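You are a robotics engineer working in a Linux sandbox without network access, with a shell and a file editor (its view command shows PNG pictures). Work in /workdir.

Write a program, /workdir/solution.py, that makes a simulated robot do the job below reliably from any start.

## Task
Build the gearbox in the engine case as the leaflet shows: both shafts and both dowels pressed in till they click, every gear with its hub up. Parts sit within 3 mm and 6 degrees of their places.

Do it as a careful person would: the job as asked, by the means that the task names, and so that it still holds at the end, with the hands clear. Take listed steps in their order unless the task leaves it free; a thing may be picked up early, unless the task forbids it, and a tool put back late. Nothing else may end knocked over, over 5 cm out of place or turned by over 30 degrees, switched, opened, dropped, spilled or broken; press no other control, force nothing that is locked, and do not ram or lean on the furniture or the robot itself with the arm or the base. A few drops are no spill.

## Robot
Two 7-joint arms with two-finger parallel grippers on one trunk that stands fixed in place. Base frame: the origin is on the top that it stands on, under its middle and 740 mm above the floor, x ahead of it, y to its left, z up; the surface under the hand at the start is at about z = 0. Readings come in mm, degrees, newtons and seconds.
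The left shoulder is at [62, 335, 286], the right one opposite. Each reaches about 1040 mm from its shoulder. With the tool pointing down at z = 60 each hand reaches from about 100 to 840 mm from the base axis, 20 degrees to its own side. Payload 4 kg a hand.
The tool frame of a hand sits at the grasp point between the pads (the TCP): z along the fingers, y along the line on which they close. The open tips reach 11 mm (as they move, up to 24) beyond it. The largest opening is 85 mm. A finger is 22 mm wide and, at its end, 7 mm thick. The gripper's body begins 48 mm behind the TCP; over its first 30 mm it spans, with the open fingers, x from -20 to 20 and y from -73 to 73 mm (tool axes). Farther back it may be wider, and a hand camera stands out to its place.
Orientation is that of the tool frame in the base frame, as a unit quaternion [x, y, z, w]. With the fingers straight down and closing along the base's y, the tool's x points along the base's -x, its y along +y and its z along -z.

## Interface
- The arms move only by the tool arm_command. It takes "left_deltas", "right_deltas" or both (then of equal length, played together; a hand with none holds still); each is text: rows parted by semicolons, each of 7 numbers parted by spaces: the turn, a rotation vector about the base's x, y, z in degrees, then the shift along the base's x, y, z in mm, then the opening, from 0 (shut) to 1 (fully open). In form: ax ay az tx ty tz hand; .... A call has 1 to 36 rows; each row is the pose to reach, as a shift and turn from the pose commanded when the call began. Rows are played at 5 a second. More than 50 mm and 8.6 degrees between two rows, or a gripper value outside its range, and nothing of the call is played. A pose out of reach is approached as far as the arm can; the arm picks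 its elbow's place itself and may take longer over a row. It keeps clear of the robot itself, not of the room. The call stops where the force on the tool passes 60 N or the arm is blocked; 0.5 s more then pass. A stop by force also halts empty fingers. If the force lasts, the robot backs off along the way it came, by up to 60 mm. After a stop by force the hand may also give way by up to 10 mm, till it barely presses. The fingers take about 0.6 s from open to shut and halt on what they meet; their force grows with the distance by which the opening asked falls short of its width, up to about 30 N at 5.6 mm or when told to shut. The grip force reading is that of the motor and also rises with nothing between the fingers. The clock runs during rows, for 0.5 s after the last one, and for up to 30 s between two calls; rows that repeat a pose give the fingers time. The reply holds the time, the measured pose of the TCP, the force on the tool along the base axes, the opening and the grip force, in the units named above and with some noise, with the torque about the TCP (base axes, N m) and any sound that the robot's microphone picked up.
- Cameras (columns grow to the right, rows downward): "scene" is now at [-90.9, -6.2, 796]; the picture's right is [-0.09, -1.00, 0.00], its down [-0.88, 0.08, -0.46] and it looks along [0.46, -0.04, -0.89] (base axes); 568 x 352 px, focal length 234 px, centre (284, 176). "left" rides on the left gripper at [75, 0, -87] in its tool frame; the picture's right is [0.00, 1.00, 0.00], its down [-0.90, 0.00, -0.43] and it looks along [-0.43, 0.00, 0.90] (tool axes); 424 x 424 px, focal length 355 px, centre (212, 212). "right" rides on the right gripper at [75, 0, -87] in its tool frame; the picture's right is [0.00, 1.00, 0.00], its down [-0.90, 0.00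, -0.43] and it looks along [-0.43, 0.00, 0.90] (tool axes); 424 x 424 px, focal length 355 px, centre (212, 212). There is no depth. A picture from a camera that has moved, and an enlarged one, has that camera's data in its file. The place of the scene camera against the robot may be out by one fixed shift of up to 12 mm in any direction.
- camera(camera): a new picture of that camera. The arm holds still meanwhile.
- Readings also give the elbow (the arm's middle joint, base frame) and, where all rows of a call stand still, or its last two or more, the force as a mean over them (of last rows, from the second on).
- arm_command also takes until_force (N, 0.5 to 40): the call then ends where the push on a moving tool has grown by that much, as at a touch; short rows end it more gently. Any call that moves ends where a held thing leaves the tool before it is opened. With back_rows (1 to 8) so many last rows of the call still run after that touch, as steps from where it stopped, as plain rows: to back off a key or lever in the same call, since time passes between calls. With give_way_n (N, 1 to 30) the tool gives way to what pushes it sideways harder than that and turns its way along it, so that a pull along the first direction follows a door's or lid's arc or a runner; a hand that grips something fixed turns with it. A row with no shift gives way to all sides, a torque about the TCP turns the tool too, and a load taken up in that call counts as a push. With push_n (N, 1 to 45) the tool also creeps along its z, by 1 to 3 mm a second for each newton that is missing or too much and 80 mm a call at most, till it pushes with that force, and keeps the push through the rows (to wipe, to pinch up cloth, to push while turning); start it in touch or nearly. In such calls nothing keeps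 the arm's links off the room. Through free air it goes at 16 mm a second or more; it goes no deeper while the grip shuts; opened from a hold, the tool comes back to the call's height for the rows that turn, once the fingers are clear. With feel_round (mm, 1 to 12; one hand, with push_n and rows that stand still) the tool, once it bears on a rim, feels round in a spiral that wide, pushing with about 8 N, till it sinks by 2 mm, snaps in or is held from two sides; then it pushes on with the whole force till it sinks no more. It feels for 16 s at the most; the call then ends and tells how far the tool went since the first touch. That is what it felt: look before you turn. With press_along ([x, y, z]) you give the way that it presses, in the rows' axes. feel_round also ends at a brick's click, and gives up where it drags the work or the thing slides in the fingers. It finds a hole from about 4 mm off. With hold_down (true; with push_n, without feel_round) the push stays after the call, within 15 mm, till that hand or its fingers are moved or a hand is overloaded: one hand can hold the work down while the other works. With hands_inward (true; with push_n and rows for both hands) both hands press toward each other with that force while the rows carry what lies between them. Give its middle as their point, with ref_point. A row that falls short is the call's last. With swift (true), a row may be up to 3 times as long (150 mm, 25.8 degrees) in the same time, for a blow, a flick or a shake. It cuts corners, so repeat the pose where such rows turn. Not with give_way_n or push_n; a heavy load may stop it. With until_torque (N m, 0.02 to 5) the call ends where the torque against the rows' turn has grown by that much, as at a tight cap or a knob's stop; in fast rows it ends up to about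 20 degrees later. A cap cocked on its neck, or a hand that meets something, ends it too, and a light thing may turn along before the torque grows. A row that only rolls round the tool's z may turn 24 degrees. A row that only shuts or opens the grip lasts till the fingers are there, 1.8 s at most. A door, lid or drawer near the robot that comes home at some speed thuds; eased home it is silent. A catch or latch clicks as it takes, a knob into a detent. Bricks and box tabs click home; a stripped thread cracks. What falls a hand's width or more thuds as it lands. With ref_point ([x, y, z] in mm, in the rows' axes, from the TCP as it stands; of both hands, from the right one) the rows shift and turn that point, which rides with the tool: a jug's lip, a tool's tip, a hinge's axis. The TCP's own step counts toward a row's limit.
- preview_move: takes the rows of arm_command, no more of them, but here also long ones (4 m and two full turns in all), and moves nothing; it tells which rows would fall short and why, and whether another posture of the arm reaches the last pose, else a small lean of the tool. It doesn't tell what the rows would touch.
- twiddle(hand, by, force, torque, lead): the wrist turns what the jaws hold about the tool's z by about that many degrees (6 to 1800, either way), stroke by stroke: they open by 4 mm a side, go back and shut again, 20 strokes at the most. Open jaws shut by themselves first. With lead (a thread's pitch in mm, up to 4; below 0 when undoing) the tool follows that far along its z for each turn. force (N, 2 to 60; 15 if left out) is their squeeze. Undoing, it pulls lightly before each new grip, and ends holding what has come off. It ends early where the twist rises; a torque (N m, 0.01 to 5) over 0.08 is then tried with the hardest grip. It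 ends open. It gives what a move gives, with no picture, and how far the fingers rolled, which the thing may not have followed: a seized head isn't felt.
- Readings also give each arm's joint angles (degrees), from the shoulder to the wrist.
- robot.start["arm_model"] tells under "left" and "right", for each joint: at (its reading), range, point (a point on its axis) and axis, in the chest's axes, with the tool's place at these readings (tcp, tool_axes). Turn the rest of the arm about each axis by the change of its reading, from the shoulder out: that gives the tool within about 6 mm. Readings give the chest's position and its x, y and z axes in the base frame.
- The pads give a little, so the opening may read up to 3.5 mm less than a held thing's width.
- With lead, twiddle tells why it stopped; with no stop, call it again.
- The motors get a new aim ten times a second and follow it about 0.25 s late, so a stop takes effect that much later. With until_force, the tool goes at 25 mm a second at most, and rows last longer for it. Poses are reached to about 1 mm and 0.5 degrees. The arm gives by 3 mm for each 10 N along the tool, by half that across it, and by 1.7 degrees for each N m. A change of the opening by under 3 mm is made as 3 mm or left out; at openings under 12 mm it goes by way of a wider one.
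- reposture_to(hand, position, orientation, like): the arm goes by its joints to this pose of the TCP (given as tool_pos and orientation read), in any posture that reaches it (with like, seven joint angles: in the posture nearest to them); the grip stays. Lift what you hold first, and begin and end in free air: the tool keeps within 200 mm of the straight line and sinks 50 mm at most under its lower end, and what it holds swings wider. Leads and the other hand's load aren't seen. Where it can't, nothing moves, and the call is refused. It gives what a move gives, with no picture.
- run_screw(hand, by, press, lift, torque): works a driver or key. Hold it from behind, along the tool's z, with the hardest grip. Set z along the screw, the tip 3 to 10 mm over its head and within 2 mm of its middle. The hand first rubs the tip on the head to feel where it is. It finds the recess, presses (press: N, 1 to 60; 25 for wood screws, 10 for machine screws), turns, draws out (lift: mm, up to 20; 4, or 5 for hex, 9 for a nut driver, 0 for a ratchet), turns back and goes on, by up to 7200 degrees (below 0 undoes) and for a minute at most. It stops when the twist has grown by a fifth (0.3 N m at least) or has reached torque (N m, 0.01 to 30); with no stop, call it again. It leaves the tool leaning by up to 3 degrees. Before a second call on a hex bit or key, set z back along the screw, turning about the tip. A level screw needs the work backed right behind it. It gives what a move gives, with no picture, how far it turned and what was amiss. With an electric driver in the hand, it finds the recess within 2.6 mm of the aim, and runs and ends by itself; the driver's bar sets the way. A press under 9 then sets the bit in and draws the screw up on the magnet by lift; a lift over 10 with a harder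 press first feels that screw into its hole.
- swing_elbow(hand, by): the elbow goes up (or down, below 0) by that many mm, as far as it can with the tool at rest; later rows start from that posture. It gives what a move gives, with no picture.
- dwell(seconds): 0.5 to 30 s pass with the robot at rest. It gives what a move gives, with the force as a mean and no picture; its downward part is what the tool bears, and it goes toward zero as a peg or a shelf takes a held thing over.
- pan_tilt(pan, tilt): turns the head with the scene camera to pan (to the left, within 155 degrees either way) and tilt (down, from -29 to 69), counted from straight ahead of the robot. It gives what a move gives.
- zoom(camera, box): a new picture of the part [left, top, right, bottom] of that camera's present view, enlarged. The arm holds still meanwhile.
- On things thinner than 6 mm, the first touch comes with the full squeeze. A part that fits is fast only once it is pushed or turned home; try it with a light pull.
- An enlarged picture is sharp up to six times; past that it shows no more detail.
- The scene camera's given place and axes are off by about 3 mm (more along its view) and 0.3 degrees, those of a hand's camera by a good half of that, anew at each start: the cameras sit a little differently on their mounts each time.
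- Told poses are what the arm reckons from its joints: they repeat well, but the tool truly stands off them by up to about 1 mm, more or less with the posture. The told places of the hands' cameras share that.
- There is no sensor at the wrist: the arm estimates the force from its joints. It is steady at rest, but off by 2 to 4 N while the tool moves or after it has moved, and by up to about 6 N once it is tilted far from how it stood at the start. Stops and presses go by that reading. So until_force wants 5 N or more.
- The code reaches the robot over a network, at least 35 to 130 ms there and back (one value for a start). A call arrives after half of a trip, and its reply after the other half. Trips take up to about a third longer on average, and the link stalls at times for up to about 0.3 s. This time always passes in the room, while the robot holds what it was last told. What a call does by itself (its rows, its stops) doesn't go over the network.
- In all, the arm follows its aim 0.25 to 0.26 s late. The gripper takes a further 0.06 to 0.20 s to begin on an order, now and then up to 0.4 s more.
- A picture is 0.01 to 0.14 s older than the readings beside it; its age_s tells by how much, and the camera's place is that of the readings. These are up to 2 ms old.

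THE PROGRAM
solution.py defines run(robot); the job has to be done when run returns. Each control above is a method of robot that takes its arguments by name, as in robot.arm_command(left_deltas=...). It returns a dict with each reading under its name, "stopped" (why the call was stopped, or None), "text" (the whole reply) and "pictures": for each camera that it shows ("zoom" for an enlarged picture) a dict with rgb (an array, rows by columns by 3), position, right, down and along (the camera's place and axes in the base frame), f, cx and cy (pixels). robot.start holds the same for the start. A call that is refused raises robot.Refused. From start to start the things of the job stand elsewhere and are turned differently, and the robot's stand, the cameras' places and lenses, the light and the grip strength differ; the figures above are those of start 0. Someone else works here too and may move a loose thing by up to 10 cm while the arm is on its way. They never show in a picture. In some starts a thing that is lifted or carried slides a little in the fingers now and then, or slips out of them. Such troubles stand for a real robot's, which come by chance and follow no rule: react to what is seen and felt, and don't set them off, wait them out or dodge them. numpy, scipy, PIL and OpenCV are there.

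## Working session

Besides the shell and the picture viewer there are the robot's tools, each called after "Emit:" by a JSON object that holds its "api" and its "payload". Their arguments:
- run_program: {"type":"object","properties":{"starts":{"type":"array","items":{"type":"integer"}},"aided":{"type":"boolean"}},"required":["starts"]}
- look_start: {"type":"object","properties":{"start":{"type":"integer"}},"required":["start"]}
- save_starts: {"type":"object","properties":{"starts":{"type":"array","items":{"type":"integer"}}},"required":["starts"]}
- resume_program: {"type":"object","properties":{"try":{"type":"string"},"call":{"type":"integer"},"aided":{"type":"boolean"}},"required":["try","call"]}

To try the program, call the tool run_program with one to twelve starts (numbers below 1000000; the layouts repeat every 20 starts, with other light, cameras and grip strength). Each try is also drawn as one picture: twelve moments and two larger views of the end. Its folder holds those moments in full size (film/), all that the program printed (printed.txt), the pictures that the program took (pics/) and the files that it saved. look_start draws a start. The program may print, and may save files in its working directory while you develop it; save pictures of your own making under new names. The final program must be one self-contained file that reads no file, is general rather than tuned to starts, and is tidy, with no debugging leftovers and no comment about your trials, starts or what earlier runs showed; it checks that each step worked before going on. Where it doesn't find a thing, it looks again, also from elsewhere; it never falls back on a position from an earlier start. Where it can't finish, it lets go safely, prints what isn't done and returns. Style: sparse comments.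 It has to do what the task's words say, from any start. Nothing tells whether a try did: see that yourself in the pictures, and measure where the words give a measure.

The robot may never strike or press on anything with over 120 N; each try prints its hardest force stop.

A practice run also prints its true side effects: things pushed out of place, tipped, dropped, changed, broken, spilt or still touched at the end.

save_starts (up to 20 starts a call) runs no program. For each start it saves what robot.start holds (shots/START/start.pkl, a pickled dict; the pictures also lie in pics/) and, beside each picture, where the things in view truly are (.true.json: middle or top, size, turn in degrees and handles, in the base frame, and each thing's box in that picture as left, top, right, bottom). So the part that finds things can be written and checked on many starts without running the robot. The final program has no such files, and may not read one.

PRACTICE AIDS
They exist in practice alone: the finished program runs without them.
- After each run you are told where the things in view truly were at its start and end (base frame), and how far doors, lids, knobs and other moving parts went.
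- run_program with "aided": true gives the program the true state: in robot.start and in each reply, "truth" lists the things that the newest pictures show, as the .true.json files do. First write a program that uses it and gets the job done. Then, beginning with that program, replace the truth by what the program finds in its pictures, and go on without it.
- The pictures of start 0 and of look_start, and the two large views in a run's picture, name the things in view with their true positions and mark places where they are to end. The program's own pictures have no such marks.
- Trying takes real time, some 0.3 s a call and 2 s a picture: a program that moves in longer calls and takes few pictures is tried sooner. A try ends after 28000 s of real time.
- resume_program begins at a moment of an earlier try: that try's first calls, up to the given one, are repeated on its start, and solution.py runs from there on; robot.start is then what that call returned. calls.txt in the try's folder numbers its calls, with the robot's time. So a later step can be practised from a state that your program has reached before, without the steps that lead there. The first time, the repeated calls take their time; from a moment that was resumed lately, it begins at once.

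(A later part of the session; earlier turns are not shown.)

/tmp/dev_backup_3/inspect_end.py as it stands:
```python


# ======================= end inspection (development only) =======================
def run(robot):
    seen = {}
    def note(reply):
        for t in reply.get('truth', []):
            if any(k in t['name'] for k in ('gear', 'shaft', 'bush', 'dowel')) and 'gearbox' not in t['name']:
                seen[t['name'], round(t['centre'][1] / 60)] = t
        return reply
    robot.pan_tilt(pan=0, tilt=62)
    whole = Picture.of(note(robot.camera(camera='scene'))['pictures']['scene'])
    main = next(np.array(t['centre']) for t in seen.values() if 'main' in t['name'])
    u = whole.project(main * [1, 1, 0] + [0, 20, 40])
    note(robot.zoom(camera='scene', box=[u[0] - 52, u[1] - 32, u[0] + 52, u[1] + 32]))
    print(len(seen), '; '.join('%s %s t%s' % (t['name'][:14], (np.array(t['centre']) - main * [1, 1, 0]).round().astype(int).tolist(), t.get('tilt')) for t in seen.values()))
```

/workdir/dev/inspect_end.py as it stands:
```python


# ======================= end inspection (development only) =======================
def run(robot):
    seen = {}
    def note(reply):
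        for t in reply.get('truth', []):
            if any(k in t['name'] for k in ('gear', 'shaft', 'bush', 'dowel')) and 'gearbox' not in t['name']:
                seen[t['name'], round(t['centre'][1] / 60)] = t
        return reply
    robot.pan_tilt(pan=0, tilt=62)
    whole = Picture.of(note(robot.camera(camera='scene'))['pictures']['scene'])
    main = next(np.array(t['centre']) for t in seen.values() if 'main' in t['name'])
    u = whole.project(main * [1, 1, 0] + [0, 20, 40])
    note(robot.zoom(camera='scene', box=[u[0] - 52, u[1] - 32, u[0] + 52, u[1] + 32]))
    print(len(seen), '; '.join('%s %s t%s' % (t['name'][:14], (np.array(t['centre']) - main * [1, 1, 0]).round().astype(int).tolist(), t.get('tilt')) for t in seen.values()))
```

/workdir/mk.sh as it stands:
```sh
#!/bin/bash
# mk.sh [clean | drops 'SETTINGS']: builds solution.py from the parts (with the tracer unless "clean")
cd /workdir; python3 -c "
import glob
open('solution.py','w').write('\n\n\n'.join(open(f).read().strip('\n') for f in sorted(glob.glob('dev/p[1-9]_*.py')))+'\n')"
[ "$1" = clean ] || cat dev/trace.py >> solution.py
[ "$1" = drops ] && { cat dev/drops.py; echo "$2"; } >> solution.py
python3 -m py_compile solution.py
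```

```bash
cd /workdir; cat dev/p7_job.py
```

```text
# ---------------------------------------------------------------- the job

HEAD_FIELD = 460, 240


class Job:
    def __init__(self, robot):
        self.robot = robot
        self.arms = [Arm(robot, side) for side in ('left', 'right')]
        self.arm = self.arms[1]
        self.bench = Bench()
        self.scene_error = np.zeros(3)
        self.head_record = self.hand_record = self.viewpoint = None

    def space(self):
        return Space(self.bench, self.arm, [self.arm.load])

    def travel(self, goal):
        arm, space = self.arm, self.space()
        postures = []
        while not postures and not space.straight(goal):
            route = space.route(goal)
            if not route:
                raise Trouble(f'no free way for the {arm.side} arm')
            if near(route.start, arm.aim, 1, 1):
                postures = route.postures
            else:
                arm.move(route.start)
        for a, b in zip(postures, postures[1:]):
            for q in np.linspace(a, b, int(np.abs(b - a).max() / 70) + 2)[1:]:
                arm.settle(q)
        arm.move(goal)

    def park(self):
        if not near(self.arm.aim, self.arm.rest, 5, 5):
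            self.travel(self.arm.rest)

    def use(self, arm):
        if arm is not self.arm:
            self.park()
            self.arm = arm

    # Looking

    def mosaic(self):
        """The bench as the head sees it, put together from six enlarged pictures."""
        self.robot.pan_tilt(pan=0, tilt=62)
        whole, f = Picture.of(self.robot.start['pictures']['scene']), 1200
        tile = np.array(whole.rgb.shape[1::-1])
        size = tile * whole.f / f
        shots = [[self.robot.zoom(camera='scene', box=np.r_[corner, corner + size].tolist())['pictures']['zoom']
                  for corner in whole.centre + .5 + size * [(-1.5, row), (-.5, row), (.5, row)]] for row in (-1, 0)]
        rgb = np.vstack([np.hstack([shot['rgb'] for shot in row]) for row in shots])
        return Picture.of(dict(shots[0][0], rgb=rgb, f=f, cx=1.5 * tile[0], cy=tile[1]), self.scene_error)

    def survey(self):
        """Finds the case and all loose parts anew."""
        bench, first = self.bench, self.bench.board is None
        if not first:
            self.park()
        picture = self.mosaic()
        board = bench.find_board(picture)
        if board.score < .3:
            raise Trouble('the parts board is not in view')
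        if first:
            sight = picture.pose.p - board.pose.p
            self.scene_error = -sight * board.pose.p[2] / sight[2]
            picture.pose = picture.pose.shifted(self.scene_error)
        bench.board = Pose((board.pose.p + first * self.scene_error) * [1, 1, 0], turn(Z, bearing(board.pose.R[:, 0])))
        bench.case, bench.leaflet = bench.find_case(picture).pose, bench.find_leaflet(picture).pose
        bench.scan(picture, bench.board.p, HEAD_FIELD, [part for part in bench.loose() if part is not self.arm.load])
        if not self.head_record:
            self.align(picture)
        for part in sorted(bench.loose(), key=lambda part: -part.shape.radius):
            if not part.pose and not self.arm.load:
                self.search(part, picture)

    def align(self, picture):
        """Corrects what the head saw by a look at the case from close by, and keeps both pictures."""
        bench = self.bench
        case, middle = bench.case, bench.case.at(CASE_MIDDLE)
        self.hover_over(middle)
        close = self.find_case(middle, 140)
        error, bench.case = (bench.case.p - case.p) * [1, 1, 0], case
        bench.shift(error)
        self.scene_error += error
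        picture.pose = picture.pose.shifted(error)
        self.head_record, self.hand_record = bench.record(picture), bench.record(close)
        self.viewpoint = self.arm, self.arm.aim

    def hover_over(self, point, facing=None, normal=Z):
        """Brings the camera of the handier arm high over a point, if need be with the tool's y facing a given way."""
        options = []
        for arm in self.arms if facing is None and not self.arm.load else [self.arm]:
            space = Space(self.bench, arm, [arm.load])
            for azimuth, pitch, away in product(range(0, 360, 15), (0, -20, 20), (210, 170)):
                R = tool_axes(azimuth, pitch)
                pose = Pose(point - R @ [15, 0, away], R)
                q = space.posture(pose)
                if q is not None and space.roomy(pose, 12):
                    way = np.abs(q - arm.joints).max() / 80 if facing is None else angle(R[:, 1], facing) / 5
                    slant = 30 * max(.5 - abs(unit(pose.at(arm.lens.pose.p) - point) @ normal), 0)
                    cost = strain(q) + way + slant + abs(pitch) / 5 - away / 40 + (arm is not self.arm)
                    options.append((cost + 10 * (not space.roomy(pose, 1)), arm, pose))
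        if not options:
            raise Trouble('a place is out of reach')
        _, arm, pose = min(options, key=lambda option: option[0])
        self.use(arm)
        self.travel(pose)

    def clues(self, part, picture):
        """Lists of places where a missing part may be, the likeliest first."""
        bench, seat = self.bench, self.bench.case.at(part.seat.p)
        if part.lost_at is not None and np.linalg.norm((part.lost_at - seat)[:2]) < 30:
            rises = np.arange(0, part.entry - part.seat.p[2] + 15, 12)
            yield [seat + Z * (part.shape.height / 2 + rise) for rise in rises]
        yield from bench.changes(picture, self.head_record, part.shape, bench.board.p, HEAD_FIELD)
        if part.lost_at is not None:
            yield [np.r_[part.lost_at[:2], level] for level in bench.levels(part.shape, part.lost_at)]
            self.use(self.viewpoint[0])
            self.travel(self.viewpoint[1])
            middle = bench.case.at(CASE_MIDDLE)
            yield from bench.changes(self.find_case(middle, 140), self.hand_record, part.shape, middle, (130, 130))
        middle = bench.board.at(16 * Z)
        view = picture.without([bench.case.at(CASE_HULL), *bench.known()]).warped(middle, -Z, 1.3, HEAD_FIELD)
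        yield from ([spot] for spot in busy_spots(view, middle)[:3])
        for x, way in zip(range(-360, 361, 180), (1, -1, 1, -1, 1)):
            yield from ([bench.board.at([x, y * way, 16])] for y in (-150, 0, 150))

    def search(self, part, picture):
        """Goes over the bench with the hand cameras for a part that the head did not recognise."""
        bench = self.bench
        for places in self.clues(part, picture):
            middle = places[len(places) // 2]
            self.arm.opening = OPENING
            try:
                self.hover_over(middle, None, X if isinstance(part.shape, Shaft) else Z)
            except Trouble:
                continue
            if len(places) == 1 or not self.examine(part, places, .5):
                bench.scan(self.arm.look(middle, 125), middle, (125, 125), [part])
            if part.pose:
                return
        bench.mistakes.clear()

    def find_case(self, point, half):
        bench = self.bench
        picture = self.arm.look(point, half).without(bench.known())
        fit = refine(picture, CASE, bench.case, [3, 3, 1, .1, .1, 1], (2, 1, .5))
        if fit.score < CLEAR:
            elsewhere = bench.find_case(self.arm.look(point, 300)).pose
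            fit = max(fit, refine(picture, CASE, elsewhere, [3, 3, 1, .1, .1, 1], (2, 1, .5)), key=score_of)
        if fit.score < .5:
            raise Trouble('the case is not where it was')
        bench.case = fit.pose
        return picture

    def glance(self, part, places, least):
        """A picture of some places that lie one behind the other, and the part's pose if it shows there."""
        bench, shape, middle = self.bench, part.shape, np.mean(places, 0)
        within = max(14, shape.height / 3)
        half = max(shape.radius, shape.height / 2) + 11 + within + np.ptp(places, axis=0).max() / 4
        higher = [body for body in bench.known([part]) if body[:, 2].max() > middle[2] + shape.radius]
        picture = self.arm.look(middle, half).without(higher)
        return picture, bench.recognise(picture, shape, places, least, within, guess=part.pose)

    def examine(self, part, places, least):
        """Looks for the part near some places; tells whether it is there."""
        picture, part.pose = self.glance(part, places, least)
        if part.pose and isinstance(part.shape, Shaft) and not self.bench.in_rack(part.pose, picture.pose.p):
            self.cross_check(part, picture)
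        elif part.pose:
            part.pose = self.bench.settled(picture, part.shape, part.pose)
        return bool(part.pose)

    def cross_check(self, part, first):
        """One picture leaves a stray shaft's height, slope and direction in doubt; a second from aside settles them."""
        arm, shape, middle = self.arm, part.shape, part.shape.middle(part.pose)
        sight = unit(middle - first.pose.p)
        about = unit(part.pose.axis - sight * (sight @ part.pose.axis))
        views = [pivoted(arm.aim, middle, turn(about, degrees)) for degrees in (18, -18, 11, -11)]
        aside = next(filter(self.space().straight, views), None)
        if aside:
            arm.move(aside)
            second, other = self.glance(part, [middle], .4)
            fit = triangulate(shape, [first, second], [part.pose, other or part.pose])
            part.pose = fit.pose if fit.score > .55 and self.bench.above_ground(shape, fit.pose) else None

    def spot(self, part):
        """Finds a loose part anew from close by; tells whether it lay where it was thought to."""
        bench, shape, expected, obscure = self.bench, part.shape, part.pose, self.bench.obscure(part)
        middle = shape.middle(expected)
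        for from_behind in (False, True):
            if from_behind:
                self.hover_over(middle, -self.arm.aim.R[:, 1], expected.axis if isinstance(shape, Gear) else Z)
            sight = unit(middle - self.arm.pose.at(self.arm.lens.pose.p))
            part.pose = expected
            if self.examine(part, [middle + sight * off for off in (0, -10, 10)], PASSABLE if obscure else .58):
                return True
            bench.scan(self.arm.look(middle, 200), middle, (130, 130), [part])
            if part.pose or obscure:
                break
        if not part.pose or np.linalg.norm(shape.middle(part.pose) - middle) > 20:
            bench.mistakes.append((shape, middle))
            part.lost_at = middle if part.lost_at is None else part.lost_at
        if not part.pose:
            raise Trouble(f'the {part.name} is not where it was')
        return False

    def check_hold(self):
        """Sees how the part lies in the hand now; tells whether it could make that out."""
        arm = self.arm
        shape = arm.load.shape
        picture = arm.look(shape.middle(arm.load.pose), max(shape.radius, shape.height / 2) + 12)
        picture.pose = arm.pose.inverse() @ picture.pose
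        picture.mask[:] = 1
        slack = [.05, .2, 2, .05, .05, 5] if arm.load.pressed_in else [1.5, .3, 2, .3, 2, 5]
        fit = polish(picture, shape, arm.hold, slack)
        if fit.score < .55 or isinstance(shape, Shaft):
            pivot, down = Z * (tip_depth(arm.width) - 5), -arm.pose.R[2] * [1, 0, 1]
            if isinstance(shape, Shaft):
                changes, down = product(range(-3, 55, 3), [0]), -arm.hold.axis
            else:
                changes, slack = product(range(-3, 13, 3), range(-24, 25, 6)), [2, .3, 2, .5, 4, 3]
            guesses = [pivoted(arm.hold, pivot, turn(Y, tilt)).shifted(slide * down) for slide, tilt in changes]
            other = max((refine(picture, shape, guess, slack, (1.5, .8)) for guess in guesses), key=score_of)
            other = polish(picture, shape, other.pose, slack)
            fit = other if other.score > fit.score + .1 else fit
        if fit.score > .4:
            # A small change is as likely an error of sight as a slide.
            change = fit.pose.p - arm.hold.p
            arm.hold = fit.pose.shifted(-change / 2) if np.linalg.norm(change) < 1.5 else fit.pose
            arm.load.pose = arm.pose @ arm.hold
        return fit.score > .4

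    def seen_seated(self, part):
        bench, shape = self.bench, part.shape
        seat = bench.case @ part.seat
        picture = self.arm.look(shape.middle(seat), max(shape.radius, shape.height / 2) + 20)
        for shaft in [other for other in bench.parts if other.fitted and isinstance(other.shape, Shaft)]:
            pose = bench.pose_of(shaft)
            picture.hide(pose.at(shaft.shape.above(seat.p[2] + shape.height - pose.p[2])))
        fit = polish(picture, shape, seat, [.7, .7, 4, 2, 2, 5])
        return fit.score > .45 and bench.at_seat(part, fit.pose)

    def seated(self, part):
        """Whether the part shows at its seat, from where the hand is or else from above."""
        if self.arm.lens.sees(self.arm.pose.local(self.bench.case.at(part.seat.p))) and self.seen_seated(part):
            return True
        seat = self.bench.case.at(part.seat.p)
        self.hover_over(seat, self.bench.case.R[:, 0] * self.arm.sign)
        self.find_case(seat, 130)
        return self.seen_seated(part)

    # Taking

    def approach(self, part):
        """Hovers over the part till the arm that is to take it has had a fresh look at it."""
        fresh, kept, tried = False, None, list(part.tried)
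        for looks in range(5):
            middle = part.shape.middle(part.pose)
            normal = part.pose.axis if isinstance(part.shape, Gear) or abs(part.pose.axis[2]) > .6 else Z
            # After a change of hands, the hand that has just looked keeps the part if it can take it at all.
            grasp = fresh and looks > 1 and best_grasp(self.bench, [self.arm], part, self.arm, kept, tried)
            grasp = grasp or best_grasp(self.bench, self.arms, part, self.arm, kept, tried)
            if not grasp and fresh:
                break
            if not grasp:
                self.hover_over(middle, None, normal)
                fresh = self.spot(part)
                continue
            part.tried.append(grasp.pose)
            hover = grasp.pose.shifted(-20 * grasp.pose.axis)
            tips = hover.at(hand_points(round(grasp.opening))[0])[:, 2].min()
            hover = hover.shifted(Z * max(part.pose.at(part.shape.hull)[:, 2].max() + 35 - tips, 20))
            if fresh and grasp.arm is self.arm:
                self.arm.opening = min(grasp.opening, OPENING)
                self.travel(hover)
                return grasp
            self.use(grasp.arm)
            self.arm.opening = min(grasp.opening + 20, OPENING)
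            if looks and not fresh or abs(unit(hover.at(self.arm.lens.pose.p) - middle) @ normal) < .7:
                self.hover_over(middle, hover.R[:, 1], normal)
            else:
                self.travel(hover)
            fresh, kept = self.spot(part), grasp.pose.R
        raise Trouble(f'no way to take the {part.name}')

    def take(self, part):
        shape = part.shape
        if not part.pose:
            raise Trouble(f'the {part.name} cannot be found')
        grasp = self.approach(part)
        arm, hover, planned = self.arm, self.arm.aim, part.pose
        arm.move(grasp.pose.shifted(-20 * grasp.pose.axis), 15)
        picture = arm.look(shape.middle(planned), max(shape.radius, shape.height / 3) + 12)
        grazing = 1 - unit(shape.middle(planned) - picture.pose.p)[2] ** 2
        fit = polish(picture, shape, planned, [2 - grazing, 2 - grazing, .1 + 1.5 * grazing ** 2, .1, .1, 3])
        if fit.score > (.5 if self.bench.obscure(part) else .35):
            part.pose = fit.pose
        elif not self.bench.obscure(part):
            raise Trouble(f'the {part.name} has been moved')
        goal = grasp.pose.shifted(shape.middle(part.pose) - shape.middle(planned))
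        if not arm.feel(goal) and np.linalg.norm(arm.pose.p - goal.p) > 2.5:
            raise Trouble(f'something is in the way of the {part.name}')
        arm.grip(0)
        if abs(arm.width - grasp.width) > 3:
            part.fumbles += 1
            if part.fumbles % 3 == 0:
                self.bench.rule_out(part)
            raise Trouble(f'the {part.name} is not between the fingers')
        arm.load, arm.hold, arm.load_width = part, squared(shape, arm.pose.inverse() @ part.pose), arm.width
        arm.move(arm.aim.shifted(Z * min(hover.p[2] - arm.aim.p[2], 40)), 10)

    # Putting

    def plan_release(self, purposes, kept):
        """The purpose, the release and a pose to hover at above it."""
        arm, space, part = self.arm, self.space(), self.arm.load
        for purpose in purposes:
            options = releases(space, part, arm.hold, arm.width, purpose, destinations(space, part, purpose))
            for release in sorted(options, key=lambda way: way.cost + 1.5 * detour(arm, way.pose, way.q, kept))[:5]:
                clear = 45 if isinstance(part.shape, Shaft) else 15 if purpose == 'fit' and not part.pressed_in else 35
                hover = release.pose.shifted(clear * Z)
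                if purpose == 'fit':
                    hover = self.over(hover, self.bench.case.p[2] + part.entry + clear)
                if space.straight(hover) or space.route(hover):
                    return purpose, release, hover
        raise Trouble(f'no way to set the {part.name} down')

    def over(self, pose, height):
        """The pose raised till the lowest point of the load is at a height."""
        return pose.shifted(Z * (height - pose.at(self.arm.carried())[:, 2].min()))

    def put(self, part, purposes=PURPOSES):
        arm, bench, fresh = self.arm, self.bench, False
        for _ in range(6):
            purpose, release, hover = self.plan_release(purposes, arm.aim.R if fresh else None)
            if fresh and near(hover, arm.aim, 12, 8):
                break
            seat = bench.case.at(part.seat.p * [1, 1, 0] + DECK * Z)
            slanted = angle(hover.axis, -Z) > 23
            if purpose == 'fit' and slanted:
                self.hover_over(seat, hover.R[:, 1])
                self.find_case(seat, 130)
            self.travel(hover)
            if purpose == 'fit' and not slanted:
                self.find_case(seat, 70 if part.pressed_in else 120)
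            if purpose != 'lay' and not self.check_hold() and purpose == 'fit':
                purposes = PURPOSES[1:]
            fresh = True
        else:
            raise Trouble(f'no steady hold on the {part.name}')
        if purpose != 'fit':
            if arm.feel(release.pose.shifted(8 * Z), 8, 5):
                arm.feel(release.pose, 6, 2)
            self.let_go(release, hover)
        elif part.pressed_in:
            self.press_in(part, release, hover)
        else:
            self.slide_on(part, release, hover)

    def let_go(self, release, hover):
        self.arm.grip(release.opening)
        self.arm.move(self.arm.aim.shifted(Z * (hover.p[2] - self.arm.aim.p[2])), 20)

    def depth(self, part):
        """How far the foot of the held part is below the mouth of its seat."""
        foot, _ = footing(part.shape, self.arm.hold, 'fit')
        return part.entry - self.bench.case.local(self.arm.pose.at(foot))[2]

    def slide_on(self, part, release, hover):
        arm, goal = self.arm, release.pose
        arm.move(hover.shifted(-8 * Z))
        for force in (8, 12, 16):
            if arm.feel(goal, force) or arm.pose.p[2] - goal.p[2] < 3 or self.depth(part) < 8:
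                break
            # Caught on the shaft's shoulder, which has pushed the hand toward its middle.
            aside = 1.3 * (arm.pose.p - arm.aim.p) * [1, 1, 0]
            goal = goal.shifted(aside)
            arm.play([arm.aim.shifted(aside + 2 * Z)])
        if self.depth(part) < 8:
            arm.move(hover)
            return
        self.let_go(release, hover)
        part.pose, part.lost_at = None, self.bench.case.at(part.seat.p)
        part.fitted = self.seated(part)
        if not part.fitted:
            raise Trouble(f'the {part.name} is not at its seat')

    def clicked(self):
        """Whether there has been one more click than the fitted parts account for; a pop undoes a click."""
        return sum(arm.clicks for arm in self.arms) > sum(part.fitted and part.pressed_in for part in self.bench.parts)

    def entered(self, part):
        return self.clicked() or self.depth(part) > 3

    def press_in(self, part, release, hover):
        arm = self.arm
        if arm.feel(hover.shifted(Z * (self.depth(part) + 4)), 8, 5):
            arm.feel(release.pose.shifted(-2 * Z), 8, 1.5)
        early = self.depth(part) < -6
        if not early and not self.entered(part):
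            arm.play([arm.aim] * 10, push_n=10, feel_round=min(3 + 1.5 * part.misses, 6), press_along=[0, 0, -1])
        if not self.entered(part):
            part.misses += 1
            arm.move(arm.aim.shifted(10 * Z), 10)
            arm.move(hover, 10)
            if early or part.misses % 3 == 0:
                self.put(part, PURPOSES[1:])
            return
        if not self.clicked():
            left = part.entry - part.seat.p[2] - self.depth(part)
            arm.feel(arm.aim.shifted(-Z * (left + 8.5)), 30, 1.5)
        arm.play([Pose(arm.pose.p - .5 * Z, arm.aim.R)])
        self.let_go(release, hover.shifted(Z * part.shape.height / 2))
        part.pose, part.lost_at = None, self.bench.case.at(part.seat.p)
        self.press_home(part)

    def push_on(self, part):
        arm, top = self.arm, self.bench.case.at(part.seat.at(Z * part.shape.height))
        above = Pose(top + Z * (tip_depth(0) + 25), swing(arm.aim.axis, -Z) @ arm.aim.R)
        self.travel(above)
        arm.grip(0)
        arm.feel(above.shifted(-40 * Z), 38, 2)
        arm.move(above)

    def press_home(self, part):
        """While a click is missing, pushes with the shut fingers on this part and then on the earlier ones."""
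        for suspect in [part, *(other for other in self.bench.parts if other.fitted and other.pressed_in)]:
            if not self.clicked():
                self.push_on(suspect)
        part.fitted = self.clicked()
        if not part.fitted:
            part.misses += 1
            raise Trouble(f'the {part.name} did not click')

    def finish(self, part):
        """Completes a part that is found standing at its seat."""
        part.pose = None
        if part.pressed_in:
            self.press_home(part)
        part.fitted = True

    # The whole

    def recover(self, part):
        """Lets go of what is not held, and finds out how things stand."""
        arm = self.arm
        if not arm.load:
            arm.grip(max(arm.opening, arm.width + 10))
            by_seat = np.linalg.norm((arm.aim.p - self.bench.case.at(part.seat.p))[:2]) < 80
            if by_seat and not part.fitted and not part.pose and self.seated(part):
                self.finish(part)
        self.survey()

    def persist(self, step, part=None, tries=4):
        """Repeats a step till it tells that it is done."""
        trouble, past = None, []
        for _ in range(tries):
            try:
                if trouble and part:
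                    self.recover(part)
                trouble = None
                if step() is not False:
                    return
            except Exception as error:
                trouble = error
                past.append(str(error))
                if past.count(str(error)) > 4 and not isinstance(error, Slipped):
                    break
        raise Trouble(trouble or f'the {part.name} does not go on')

    def advance(self, part):
        """Takes the part and puts it in its seat, or down in a handier way; tells whether it is fitted."""
        if not part.fitted and not self.arm.load:
            if part.pose and self.bench.at_seat(part, part.pose):
                self.finish(part)
            else:
                self.take(part)
        if not part.fitted:
            self.put(part)
        return part.fitted

    def build(self):
        for arm in self.arms:
            self.persist(arm.wake)
        self.persist(self.survey)
        for part in self.bench.parts:
            self.persist(lambda: self.advance(part), part, 20)

    def leave(self):
        """Sets down what is still in the hand and takes the arms out of the way."""
        arm = self.arm
        if arm.load:
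            self.put(arm.load, PURPOSES[1:])
        if arm.opening < arm.width:
            arm.grip(arm.width + 10)
        self.park()


def run(robot):
    job = Job(robot)
    for stage in (job.build, lambda: job.persist(job.leave)):
        try:
            stage()
        except Trouble as trouble:
            print(f'Stopped: {trouble}.')
    if job.bench.loose():
        print('Not fitted:', ', '.join(part.name for part in job.bench.loose()))
```

```bash
cd /workdir; ls runs/059_start240 runs/059_start240/film; ls runs/059_start240/pics | wc -l; ls runs/059_start240/pics | head -30; for p in "240 98" "240 121" "240 244" "240 269" "240 363" "242 218" "244 157" "244 230" "246 104"; do set -- $p; echo "== $1 $2"; sed -n "$(($2-14)),$(($2))p" runs/059_start$1/calls.txt | awk '{printf "%s:%s(%s) ", $1,$4,$2}'; echo; done
```

```text
runs/059_start240:
calls.txt
film
film.png
pics
printed.txt
solution.py

runs/059_start240/film:
00_0s.png
01_24s.png
02_69s.png
03_98s.png
04_142s.png
05_188s.png
06_262s.png
07_324s.png
08_461s.png
09_569s.png
10_744s.png
11_796s.png
238
000_left.json
000_left.png
000_right.json
000_right.png
000_scene.json
000_scene.png
018_zoom.json
018_zoom.png
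019_zoom.json
019_zoom.png
020_zoom.json
020_zoom.png
021_zoom.json
021_zoom.png
022_zoom.json
022_zoom.png
023_zoom.json
023_zoom.png
028_zoom.json
028_zoom.png
029_zoom.json
029_zoom.png
032_zoom.json
032_zoom.png
036_zoom.json
036_zoom.png
043_zoom.json
043_zoom.png
044_zoom.json
044_zoom.png
== 240 98
84:reposture_to(147.9) 85:arm_command(148.8) 86:zoom(148.9) 87:arm_command(152.8) 88:arm_command(153.9) 89:zoom(154.0) 90:arm_command(155.8) 91:arm_command(157.1) 92:arm_command(158.4) 93:arm_command(159.8) 94:reposture_to(162.3) 95:reposture_to(164.7) 96:reposture_to(168.0) 97:arm_command(169.0) 98:pan_tilt(170.0) 
== 240 121
107:reposture_to(182.3) 108:arm_command(183.9) 109:zoom(183.9) 110:arm_command(187.5) 111:arm_command(188.7) 112:zoom(188.7) 113:arm_command(190.3) 114:arm_command(191.7) 115:arm_command(192.9) 116:arm_command(194.3) 117:reposture_to(196.8) 118:reposture_to(199.2) 119:reposture_to(202.5) 120:arm_command(203.4) 121:pan_tilt(204.5) 
== 240 244
230:zoom(378.6) 231:reposture_to(384.0) 232:arm_command(385.4) 233:arm_command(386.5) 234:zoom(386.6) 235:arm_command(388.4) 236:arm_command(390.1) 237:arm_command(391.6) 238:arm_command(393.3) 239:arm_command(394.6) 240:reposture_to(397.4) 241:reposture_to(400.0) 242:reposture_to(403.3) 243:arm_command(404.2) 244:pan_tilt(405.3) 
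== 240 269
255:zoom(423.2) 256:reposture_to(429.4) 257:arm_command(430.5) 258:zoom(430.6) 259:arm_command(434.9) 260:arm_command(436.0) 261:zoom(436.1) 262:arm_command(437.7) 263:arm_command(439.5) 264:arm_command(441.4) 265:arm_command(442.7) 266:reposture_to(446.2) 267:reposture_to(449.4) 268:arm_command(450.3) 269:pan_tilt(451.4) 
== 240 363
349:reposture_to(586.6) 350:arm_command(587.6) 351:arm_command(588.8) 352:zoom(588.8) 353:arm_command(590.4) 354:arm_command(591.6) 355:arm_command(593.3) 356:arm_command(595.2) 357:reposture_to(598.7) 358:reposture_to(601.4) 359:arm_command(602.6) 360:reposture_to(606.2) 361:reposture_to(609.6) 362:arm_command(610.5) 363:pan_tilt(611.6) 
== 242 218
204:reposture_to(341.8) 205:arm_command(343.1) 206:zoom(343.2) 207:arm_command(345.4) 208:arm_command(346.6) 209:zoom(346.6) 210:arm_command(348.2) 211:arm_command(349.6) 212:arm_command(351.3) 213:arm_command(352.7) 214:arm_command(353.9) 215:reposture_to(358.1) 216:reposture_to(362.3) 217:arm_command(363.2) 218:pan_tilt(364.3) 
== 244 157
143:zoom(257.5) 144:arm_command(260.3) 145:arm_command(261.6) 146:zoom(261.8) 147:arm_command(263.7) 148:arm_command(265.6) 149:arm_command(267.5) 150:arm_command(269.3) 151:reposture_to(271.3) 152:arm_command(272.6) 153:reposture_to(276.1) 154:reposture_to(279.5) 155:reposture_to(282.9) 156:arm_command(283.9) 157:pan_tilt(285.1) 
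== 244 230
216:arm_command(389.4) 217:zoom(389.5) 218:arm_command(393.2) 219:arm_command(394.6) 220:zoom(394.9) 221:arm_command(396.9) 222:arm_command(398.8) 223:arm_command(400.7) 224:arm_command(402.6) 225:reposture_to(403.9) 226:arm_command(405.2) 227:reposture_to(409.2) 228:reposture_to(412.9) 229:arm_command(414.0) 230:pan_tilt(415.1) 
== 246 104
90:arm_command(171.5) 91:zoom(171.6) 92:reposture_to(177.0) 93:arm_command(178.2) 94:arm_command(179.5) 95:zoom(179.5) 96:arm_command(181.4) 97:arm_command(182.7) 98:arm_command(184.5) 99:arm_command(185.9) 100:reposture_to(188.1) 101:arm_command(189.2) 102:reposture_to(192.2) 103:arm_command(193.1) 104:pan_tilt(194.2) 
```

```bash
cd /workdir; cat > /tmp/around.py <<'EOF'
import sys, glob, os, re
from PIL import Image, ImageDraw
def zooms(start):
    d=f'runs/059_start{start}'
    calls=[l.split() for l in open(d+'/calls.txt')]
    zc=[int(c[0]) for c in calls if c[3]=='zoom']
    ps=sorted(glob.glob(d+'/pics/*_zoom.png'), key=lambda p:int(os.path.basename(p).split('_')[0]))
    return zc, ps
cases=[(240,98),(240,121),(240,244),(240,269),(240,363),(242,218),(244,157),(244,230),(246,104)]
W=190
im=Image.new('RGB',(W*6,W*len(cases)),'white'); dr=ImageDraw.Draw(im)
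for r,(s,c) in enumerate(cases):
    zc,ps=zooms(s)
    print(s,len(zc),len(ps))
    before=[i for i,z in enumerate(zc) if z<c][-2:]
    after=[i for i,z in enumerate(zc) if z>c+6][:4]
    for k,i in enumerate(before+after):
        if i<len(ps):
            im.paste(Image.open(ps[i]).convert('RGB').resize((W,W)),(k*W,r*W))
            dr.text((k*W+3,r*W+3),f'{s} call {zc[i]}',fill='red')
im.save('/tmp/around.png')
EOF
python3 /tmp/around.py
```

```text
240 116 116
240 116 116
240 116 116
240 116 116
240 116 116
242 82 82
244 89 89
244 89 89
246 80 80
```

View /tmp/around.png

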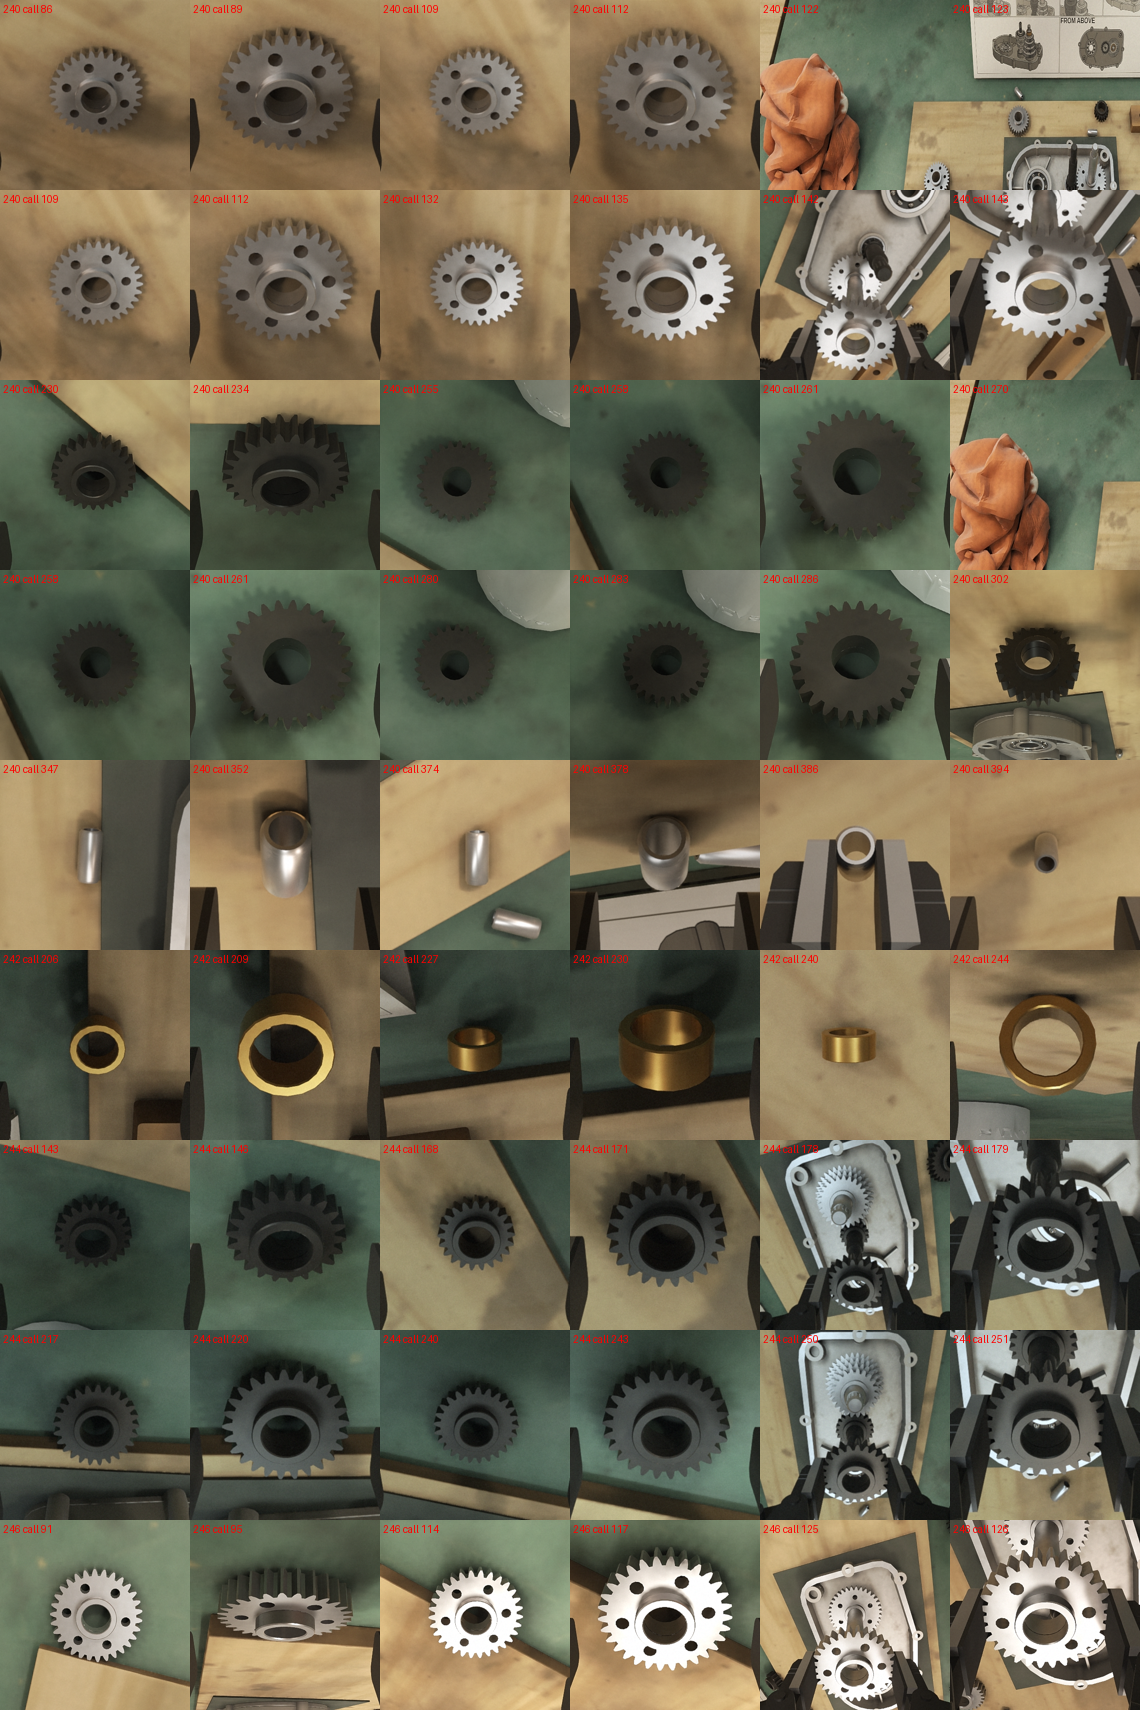

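```bash
cd /workdir; ./mk.sh; cat slips.sh; cat an.sh
```

```text
#!/bin/bash
# slips.sh RUNGLOB : where parts slipped and landed
python3 - "$1" <<'P'
import glob,re,sys
for f in sorted(glob.glob('/workdir/runs/%s*/log.txt'%sys.argv[1])):
    L=open(f).read().split('\n')
    for i,l in enumerate(L):
        m=re.search(r'TROUBLE the (.*) slipped',l)
        if not m: continue
        prev=[x for x in L[:i] if ' . ' in x and ' F [' in x]
        g=lambda x: re.sub(r'\s+',' ',re.search(r'\. (\w+ \w).*?(\[.*?\] az\S+ t\S+)',x).expand(r'\1 \2'))
        land=next((re.sub(r'\s+',' ',x.split(m[1])[1]) for x in L[i+1:] if re.match(r'\s*\d+\s+\S+\s+'+m[1]+r' (\(|None)',x)),'')
        true=next((re.search(r'TRUE (.*?) err',x)[1] for x in L[i+1:] if 'TRUE' in x),'')
        print(f.split('/')[-2],l.split()[0],m[1],'|',g(prev[-1]),'thud' in prev[-1],'|',land.replace('array',''),true)
P
#!/bin/bash
# an.sh RUN : large forces, stops and case positions in a log
cat /workdir/runs/$1*/log.txt | python3 -c "
import sys,re
last=None
for l in sys.stdin:
    m=re.search(r'F \[\s*(\S+)\s+(\S+)\s+(\S+?)\s*\]',l); big=m and max(abs(float(v)) for v in m.groups())>9 and 'snap' not in l
    c=re.search(r'~ refine \S+ \[\s*(\S+)\s+(\S+)\s+(\S+?)\s*\] moved \[\s*(\S+)\s+(\S+)',l); mv=c and max(abs(float(c[4])),abs(float(c[5])))>3
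    if big or mv or 'TROUBLE' in l or 'stopped' in l and 'FORCE' not in l or 'REFUSED' in l or 'thud' in l or 'feel_round' in l or '> press_home' in l or '> search' in l: print(re.sub(' +',' ',l.rstrip())[:${2:-150}])
"
```

Emit:
{"api": "run_program", "payload": {"starts": [240,242,244,246], "aided": true}}

```text
start 240: the program ran to its end; ended at 733 s after 430 calls; force stops 0; side effects: none; picture: runs/060_start240/film.png
truly, at the start (base frame, mm): largest silver gear middle [201.0, 300.0, 15.0], turned 144.0 degrees; small black gear middle [457.0, -138.0, 20.0], turned -168.0 degrees; large silver gear middle [341.0, 234.0, 20.0], turned -17.0 degrees; middle black gear middle [275.0, -330.0, 20.0], turned -90.0 degrees; small silver gear middle [441.0, 57.0, 20.0], turned 95.0 degrees; large black gear middle [200.0, -289.0, 14.0], turned -86.0 degrees; smallest silver gear middle [233.0, 156.0, 20.0], turned 115.0 degrees; bronze bush middle [297.0, -425.0, 6.0], turned 160.0 degrees; black main shaft middle [440.0, -230.0, 71.0], turned -90.0 degrees; silver countershaft middle [440.0, -290.0, 71.0], turned -90.0 degrees; hollow dowel middle [500.0, 59.0, 5.0], turned 135.0 degrees; hollow dowel middle [420.0, -115.0, 17.0], turned -4.0 degrees; left engine case middle [321.0, -40.0, 27.0], turned -90.0 degrees; gearbox parts board middle [350.0, -40.0, 15.0], turned -90.0 degrees; gearbox leaflet middle [625.0, -40.0, 133.0], turned -90.0 degrees
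truly, at the end (base frame, mm): largest silver gear middle [325.0, -103.0, 44.0], turned 113.0 degrees; small black gear middle [325.0, -62.0, 60.0], turned -135.0 degrees; large silver gear middle [325.0, -103.0, 60.0], turned 15.0 degrees; small silver gear middle [325.0, -103.0, 76.0], turned 50.0 degrees; large black gear middle [325.0, -62.0, 92.0], turned -11.0 degrees; smallest silver gear middle [325.0, -103.0, 92.0], turned 55.0 degrees; black main shaft middle [325.0, -62.0, 75.0], turned -61.0 degrees; hollow dowel middle [368.0, -136.0, 41.0], turned -119.0 degrees; hollow dowel middle [291.0, 47.0, 41.0], turned -179.0 degrees; orange shop t-shirt middle [408.0, 533.0, 44.0], its own corners (two of the hem, then the upper outer ends) [[400.0, 627.0, 3.0], [426.0, 523.0, 2.0], [279.0, 614.0, 12.0], [467.0, 602.0, 1.0]], the middle of its top edge [376.0, 423.0, 5.0], 12% lying open
fitted 12, 430 calls, sim 733 s, real 439 s ['240:first dowel slipped out', '266:first dowel slipped out', '367:second dowel slipped out']

start 242: the program ran to its end; ended at 594 s after 353 calls; force stops 0; side effects: none; picture: runs/060_start242/film.png
truly, at the start (base frame, mm): largest silver gear middle [237.0, 308.0, 20.0], turned 127.0 degrees; small black gear middle [475.0, 150.0, 20.0], turned 147.0 degrees; large silver gear middle [296.0, 426.0, 15.0], turned -55.0 degrees; middle black gear middle [196.0, -278.0, 8.0], turned -45.0 degrees; small silver gear middle [457.0, 35.0, 20.0], turned 3.0 degrees; large black gear middle [180.0, -62.0, 8.0], turned -147.0 degrees; smallest silver gear middle [197.0, 181.0, 8.0], turned 133.0 degrees; bronze bush middle [476.0, -248.0, 18.0], turned -88.0 degrees; black main shaft middle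 [440.0, -130.0, 71.0], turned -90.0 degrees; silver countershaft middle [440.0, -190.0, 71.0], turned -90.0 degrees; hollow dowel middle [290.0, 199.0, 17.0], turned 53.0 degrees; hollow dowel middle [411.0, 203.0, 17.0], turned 169.0 degrees; gearbox leaflet middle [616.0, 7.0, 133.0], turned -91.0 degrees; left engine case middle [321.0, 60.0, 27.0], turned -90.0 degrees; gearbox parts board middle [350.0, 60.0, 15.0], turned -90.0 degrees
truly, at the end (base frame, mm): largest silver gear middle [325.0, -3.0, 44.0], turned 61.0 degrees; small black gear middle [325.0, 38.0, 60.0], turned 145.0 degrees; large silver gear middle [325.0, -3.0, 60.0], turned -93.0 degrees; small silver gear middle [325.0, -3.0, 76.0], turned -26.0 degrees; large black gear middle [325.0, 38.0, 92.0], turned 138.0 degrees; smallest silver gear middle [325.0, -3.0, 92.0], turned 58.0 degrees; black main shaft middle [325.0, 38.0, 75.0], turned -45.0 degrees; hollow dowel middle [368.0, -36.0, 41.0], turned -55.0 degrees; hollow dowel middle [291.0, 147.0, 41.0], turned 120.0 degrees; orange shop t-shirt middle [407.0, 633.0, 44.0], its own corners (two of the hem, then the upper outer ends) [[399.0, 727.0, 3.0], [426.0, 623.0, 2.0], [279.0, 714.0, 12.0], [467.0, 702.0, 1.0]], the middle of its top edge [375.0, 523.0, 5.0], 12% lying open
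fitted 12, 353 calls, sim 594 s, real 358 s ['242:first dowel slipped out']

start 244: the program ran to its end; ended at 691 s after 385 calls; force stops 0; side effects: none; picture: runs/060_start244/film.png
truly, at the start (base frame, mm): largest silver gear middle [235.0, 286.0, 20.0], turned -122.0 degrees; small black gear middle [449.0, 34.0, 20.0], turned 32.0 degrees; large silver gear middle [430.0, 296.0, 20.0], turned -16.0 degrees; middle black gear middle [183.0, -326.0, 8.0], turned 73.0 degrees; small silver gear middle [469.0, 101.0, 20.0], turned 113.0 degrees; large black gear middle [199.0, -107.0, 14.0], turned -139.0 degrees; smallest silver gear middle [191.0, 185.0, 8.0], turned -30.0 degrees; bronze bush middle [204.0, -418.0, 6.0], turned 160.0 degrees; black main shaft middle [440.0, -230.0, 71.0], turned -90.0 degrees; silver countershaft middle [440.0, -290.0, 71.0], turned -90.0 degrees; hollow dowel middle [310.0, 118.0, 17.0], turned 146.0 degrees; hollow dowel middle [501.0, 177.0, 5.0], turned 177.0 degrees; left engine case middle [321.0, -40.0, 27.0], turned -90.0 degrees; gearbox parts board middle [350.0, -40.0, 15.0], turned -90.0 degrees; gearbox leaflet middle [621.0, 4.0, 133.0], turned -87.0 degrees
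truly, at the end (base frame, mm): largest silver gear middle [325.0, -103.0, 44.0], turned -91.0 degrees; small black gear middle [325.0, -62.0, 60.0], turned 2.0 degrees; large silver gear middle [325.0, -103.0, 60.0], turned -95.0 degrees; small silver gear middle [325.0, -103.0, 76.0], turned 68.0 degrees; large black gear middle [325.0, -62.0, 92.0], turned -50.0 degrees; smallest silver gear middle [326.0, -103.0, 92.0], turned -104.0 degrees; bronze bush middle [325.0, -103.0, 105.0], turned 130.0 degrees; black main shaft middle [325.0, -62.0, 75.0], turned -56.0 degrees; silver countershaft middle [325.0, -103.0, 75.0], turned -45.0 degrees; hollow dowel middle [368.0, -136.0, 41.0], turned 49.0 degrees; hollow dowel middle [291.0, 47.0, 41.0], turned -58.0 degrees; orange shop t-shirt middle [407.0, 533.0, 44.0], its own corners (two of the hem, then the upper outer ends) [[399.0, 627.0, 3.0], [426.0, 523.0, 2.0], [279.0, 614.0, 12.0], [467.0, 602.0, 1.0]], the middle of its top edge [376.0, 423.0, 5.0], 12% lying open
fitted 12, 384 calls, sim 690 s, real 387 s ['95:large silver gear slipped out', '302:first dowel slipped out']

start 246: the program ran to its end; ended at 686 s after 403 calls; force stops 0; side effects: none; picture: runs/060_start246/film.png
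truly, at the start (base frame, mm): largest silver gear middle [175.0, 319.0, 20.0], turned 154.0 degrees; small black gear middle [439.0, 88.0, 15.0], turned 49.0 degrees; large silver gear middle [200.0, 437.0, 8.0], turned -54.0 degrees; middle black gear middle [194.0, -245.0, 20.0], turned 138.0 degrees; small silver gear middle [423.0, 176.0, 20.0], turned 103.0 degrees; large black gear middle [121.0, -70.0, 8.0], turned 12.0 degrees; smallest silver gear middle [134.0, 196.0, 8.0], turned 145.0 degrees; bronze bush middle [351.0, -172.0, 18.0], turned 95.0 degrees; black main shaft middle [390.0, -130.0, 71.0], turned -90.0 degrees; silver countershaft middle [390.0, -190.0, 71.0], turned -90.0 degrees; hollow dowel middle [392.0, 229.0, 17.0], turned -38.0 degrees; hollow dowel middle [422.0, -162.0, 17.0], turned 177.0 degrees; gearbox leaflet middle [575.0, 47.0, 133.0], turned -88.0 degrees; gearbox parts board middle [300.0, 60.0, 15.0], turned -90.0 degrees; left engine case middle [271.0, 60.0, 27.0], turned -90.0 degrees; orange shop t-shirt middle [357.0, 633.0, 44.0], its own corners (two of the hem, then the upper outer ends) [[349.0, 727.0, 3.0], [376.0, 623.0, 2.0], [229.0, 714.0, 12.0], [417.0, 702.0, 1.0]], the middle of its top edge [325.0, 523.0, 5.0], 12% lying open
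truly, at the end (base frame, mm): largest silver gear middle [275.0, -3.0, 44.0], turned 136.0 degrees; small black gear middle [275.0, 38.0, 60.0], turned 0.0 degrees; large silver gear middle [275.0, -3.0, 60.0], turned 95.0 degrees; small silver gear middle [275.0, -3.0, 76.0], turned 73.0 degrees; large black gear middle [276.0, 39.0, 92.0], turned 71.0 degrees; smallest silver gear middle [276.0, -3.0, 92.0], turned 85.0 degrees; black main shaft middle [275.0, 38.0, 75.0], turned -46.0 degrees; silver countershaft middle [275.0, -3.0, 75.0], turned -58.0 degrees; hollow dowel middle [241.0, 147.0, 41.0], turned -101.0 degrees; hollow dowel middle [318.0, -36.0, 41.0], turned -59.0 degrees; orange shop t-shirt middle [357.0, 633.0, 44.0], its own corners (two of the hem, then the upper outer ends) [[349.0, 727.0, 3.0], [376.0, 623.0, 2.0], [229.0, 714.0, 12.0], [417.0, 702.0, 1.0]], the middle of its top edge [325.0, 523.0, 5.0], 12% lying open
fitted 12, 403 calls, sim 686 s, real 419 s ['100:large silver gear slipped out', '122:large silver gear slipped out', '299:first dowel slipped out']
```

```bash
cd /workdir; cat /tmp/final_v2.py dev/inspect_end.py > solution.py; python3 -m py_compile solution.py && echo ok
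```

```text
ok
```

Emit:
{"api": "resume_program", "payload": {"try": "059_start240", "call": 477, "aided": true}}

```text
start 240: the program ran to its end; ended at 797 s after 3 calls; force stops 0; side effects: none; picture: runs/061_start240/film.png
truly, at the start (base frame, mm): largest silver gear middle [201.0, 300.0, 15.0], turned 144.0 degrees; small black gear middle [457.0, -138.0, 20.0], turned -168.0 degrees; large silver gear middle [341.0, 234.0, 20.0], turned -17.0 degrees; middle black gear middle [275.0, -330.0, 20.0], turned -90.0 degrees; small silver gear middle [441.0, 57.0, 20.0], turned 95.0 degrees; large black gear middle [200.0, -289.0, 14.0], turned -86.0 degrees; smallest silver gear middle [233.0, 156.0, 20.0], turned 115.0 degrees; bronze bush middle [297.0, -425.0, 6.0], turned 160.0 degrees; black main shaft middle [440.0, -230.0, 71.0], turned -90.0 degrees; silver countershaft middle [440.0, -290.0, 71.0], turned -90.0 degrees; hollow dowel middle [500.0, 59.0, 5.0], turned 135.0 degrees; hollow dowel middle [420.0, -115.0, 17.0], turned -4.0 degrees; left engine case middle [321.0, -40.0, 27.0], turned -90.0 degrees; gearbox parts board middle [350.0, -40.0, 15.0], turned -90.0 degrees; gearbox leaflet middle [625.0, -40.0, 133.0], turned -90.0 degrees
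truly, at the end (base frame, mm): largest silver gear middle [326.0, -103.0, 44.0], turned 112.0 degrees; small black gear middle [325.0, -62.0, 60.0], turned -175.0 degrees; large silver gear middle [325.0, -103.0, 60.0], turned 14.0 degrees; middle black gear middle [325.0, -62.0, 76.0], turned -45.0 degrees; small silver gear middle [326.0, -103.0, 76.0], turned 51.0 degrees; large black gear middle [326.0, -62.0, 92.0], turned 100.0 degrees; smallest silver gear middle [326.0, -103.0, 92.0], turned 85.0 degrees; bronze bush middle [325.0, -103.0, 105.0], turned 156.0 degrees; black main shaft middle [325.0, -62.0, 75.0], turned -46.0 degrees; silver countershaft middle [325.0, -103.0, 75.0], turned -45.0 degrees; hollow dowel middle [368.0, -136.0, 41.0], turned -159.0 degrees; hollow dowel middle [291.0, 47.0, 41.0], turned 27.0 degrees; orange shop t-shirt middle [408.0, 533.0, 44.0], its own corners (two of the hem, then the upper outer ends) [[400.0, 627.0, 3.0], [426.0, 523.0, 2.0], [279.0, 614.0, 12.0], [467.0, 602.0, 1.0]], the middle of its top edge [376.0, 423.0, 5.0], 12% lying open
12 largest silver [1, -41, 44] t0; small black ge [0, 0, 60] t0; large silver g [0, -41, 60] t0; small silver g [1, -41, 76] t0; large black ge [1, 0, 92] t0; smallest silve [1, -41, 92] t0; black main sha [0, 0, 75] t0; silver counter [0, -41, 75] t0; hollow dowel [43, -74, 41] t180; hollow dowel [-34, 109, 41] t180; middle black g [0, 0, 76] t0; bronze bush [0, -41, 105] t180
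```

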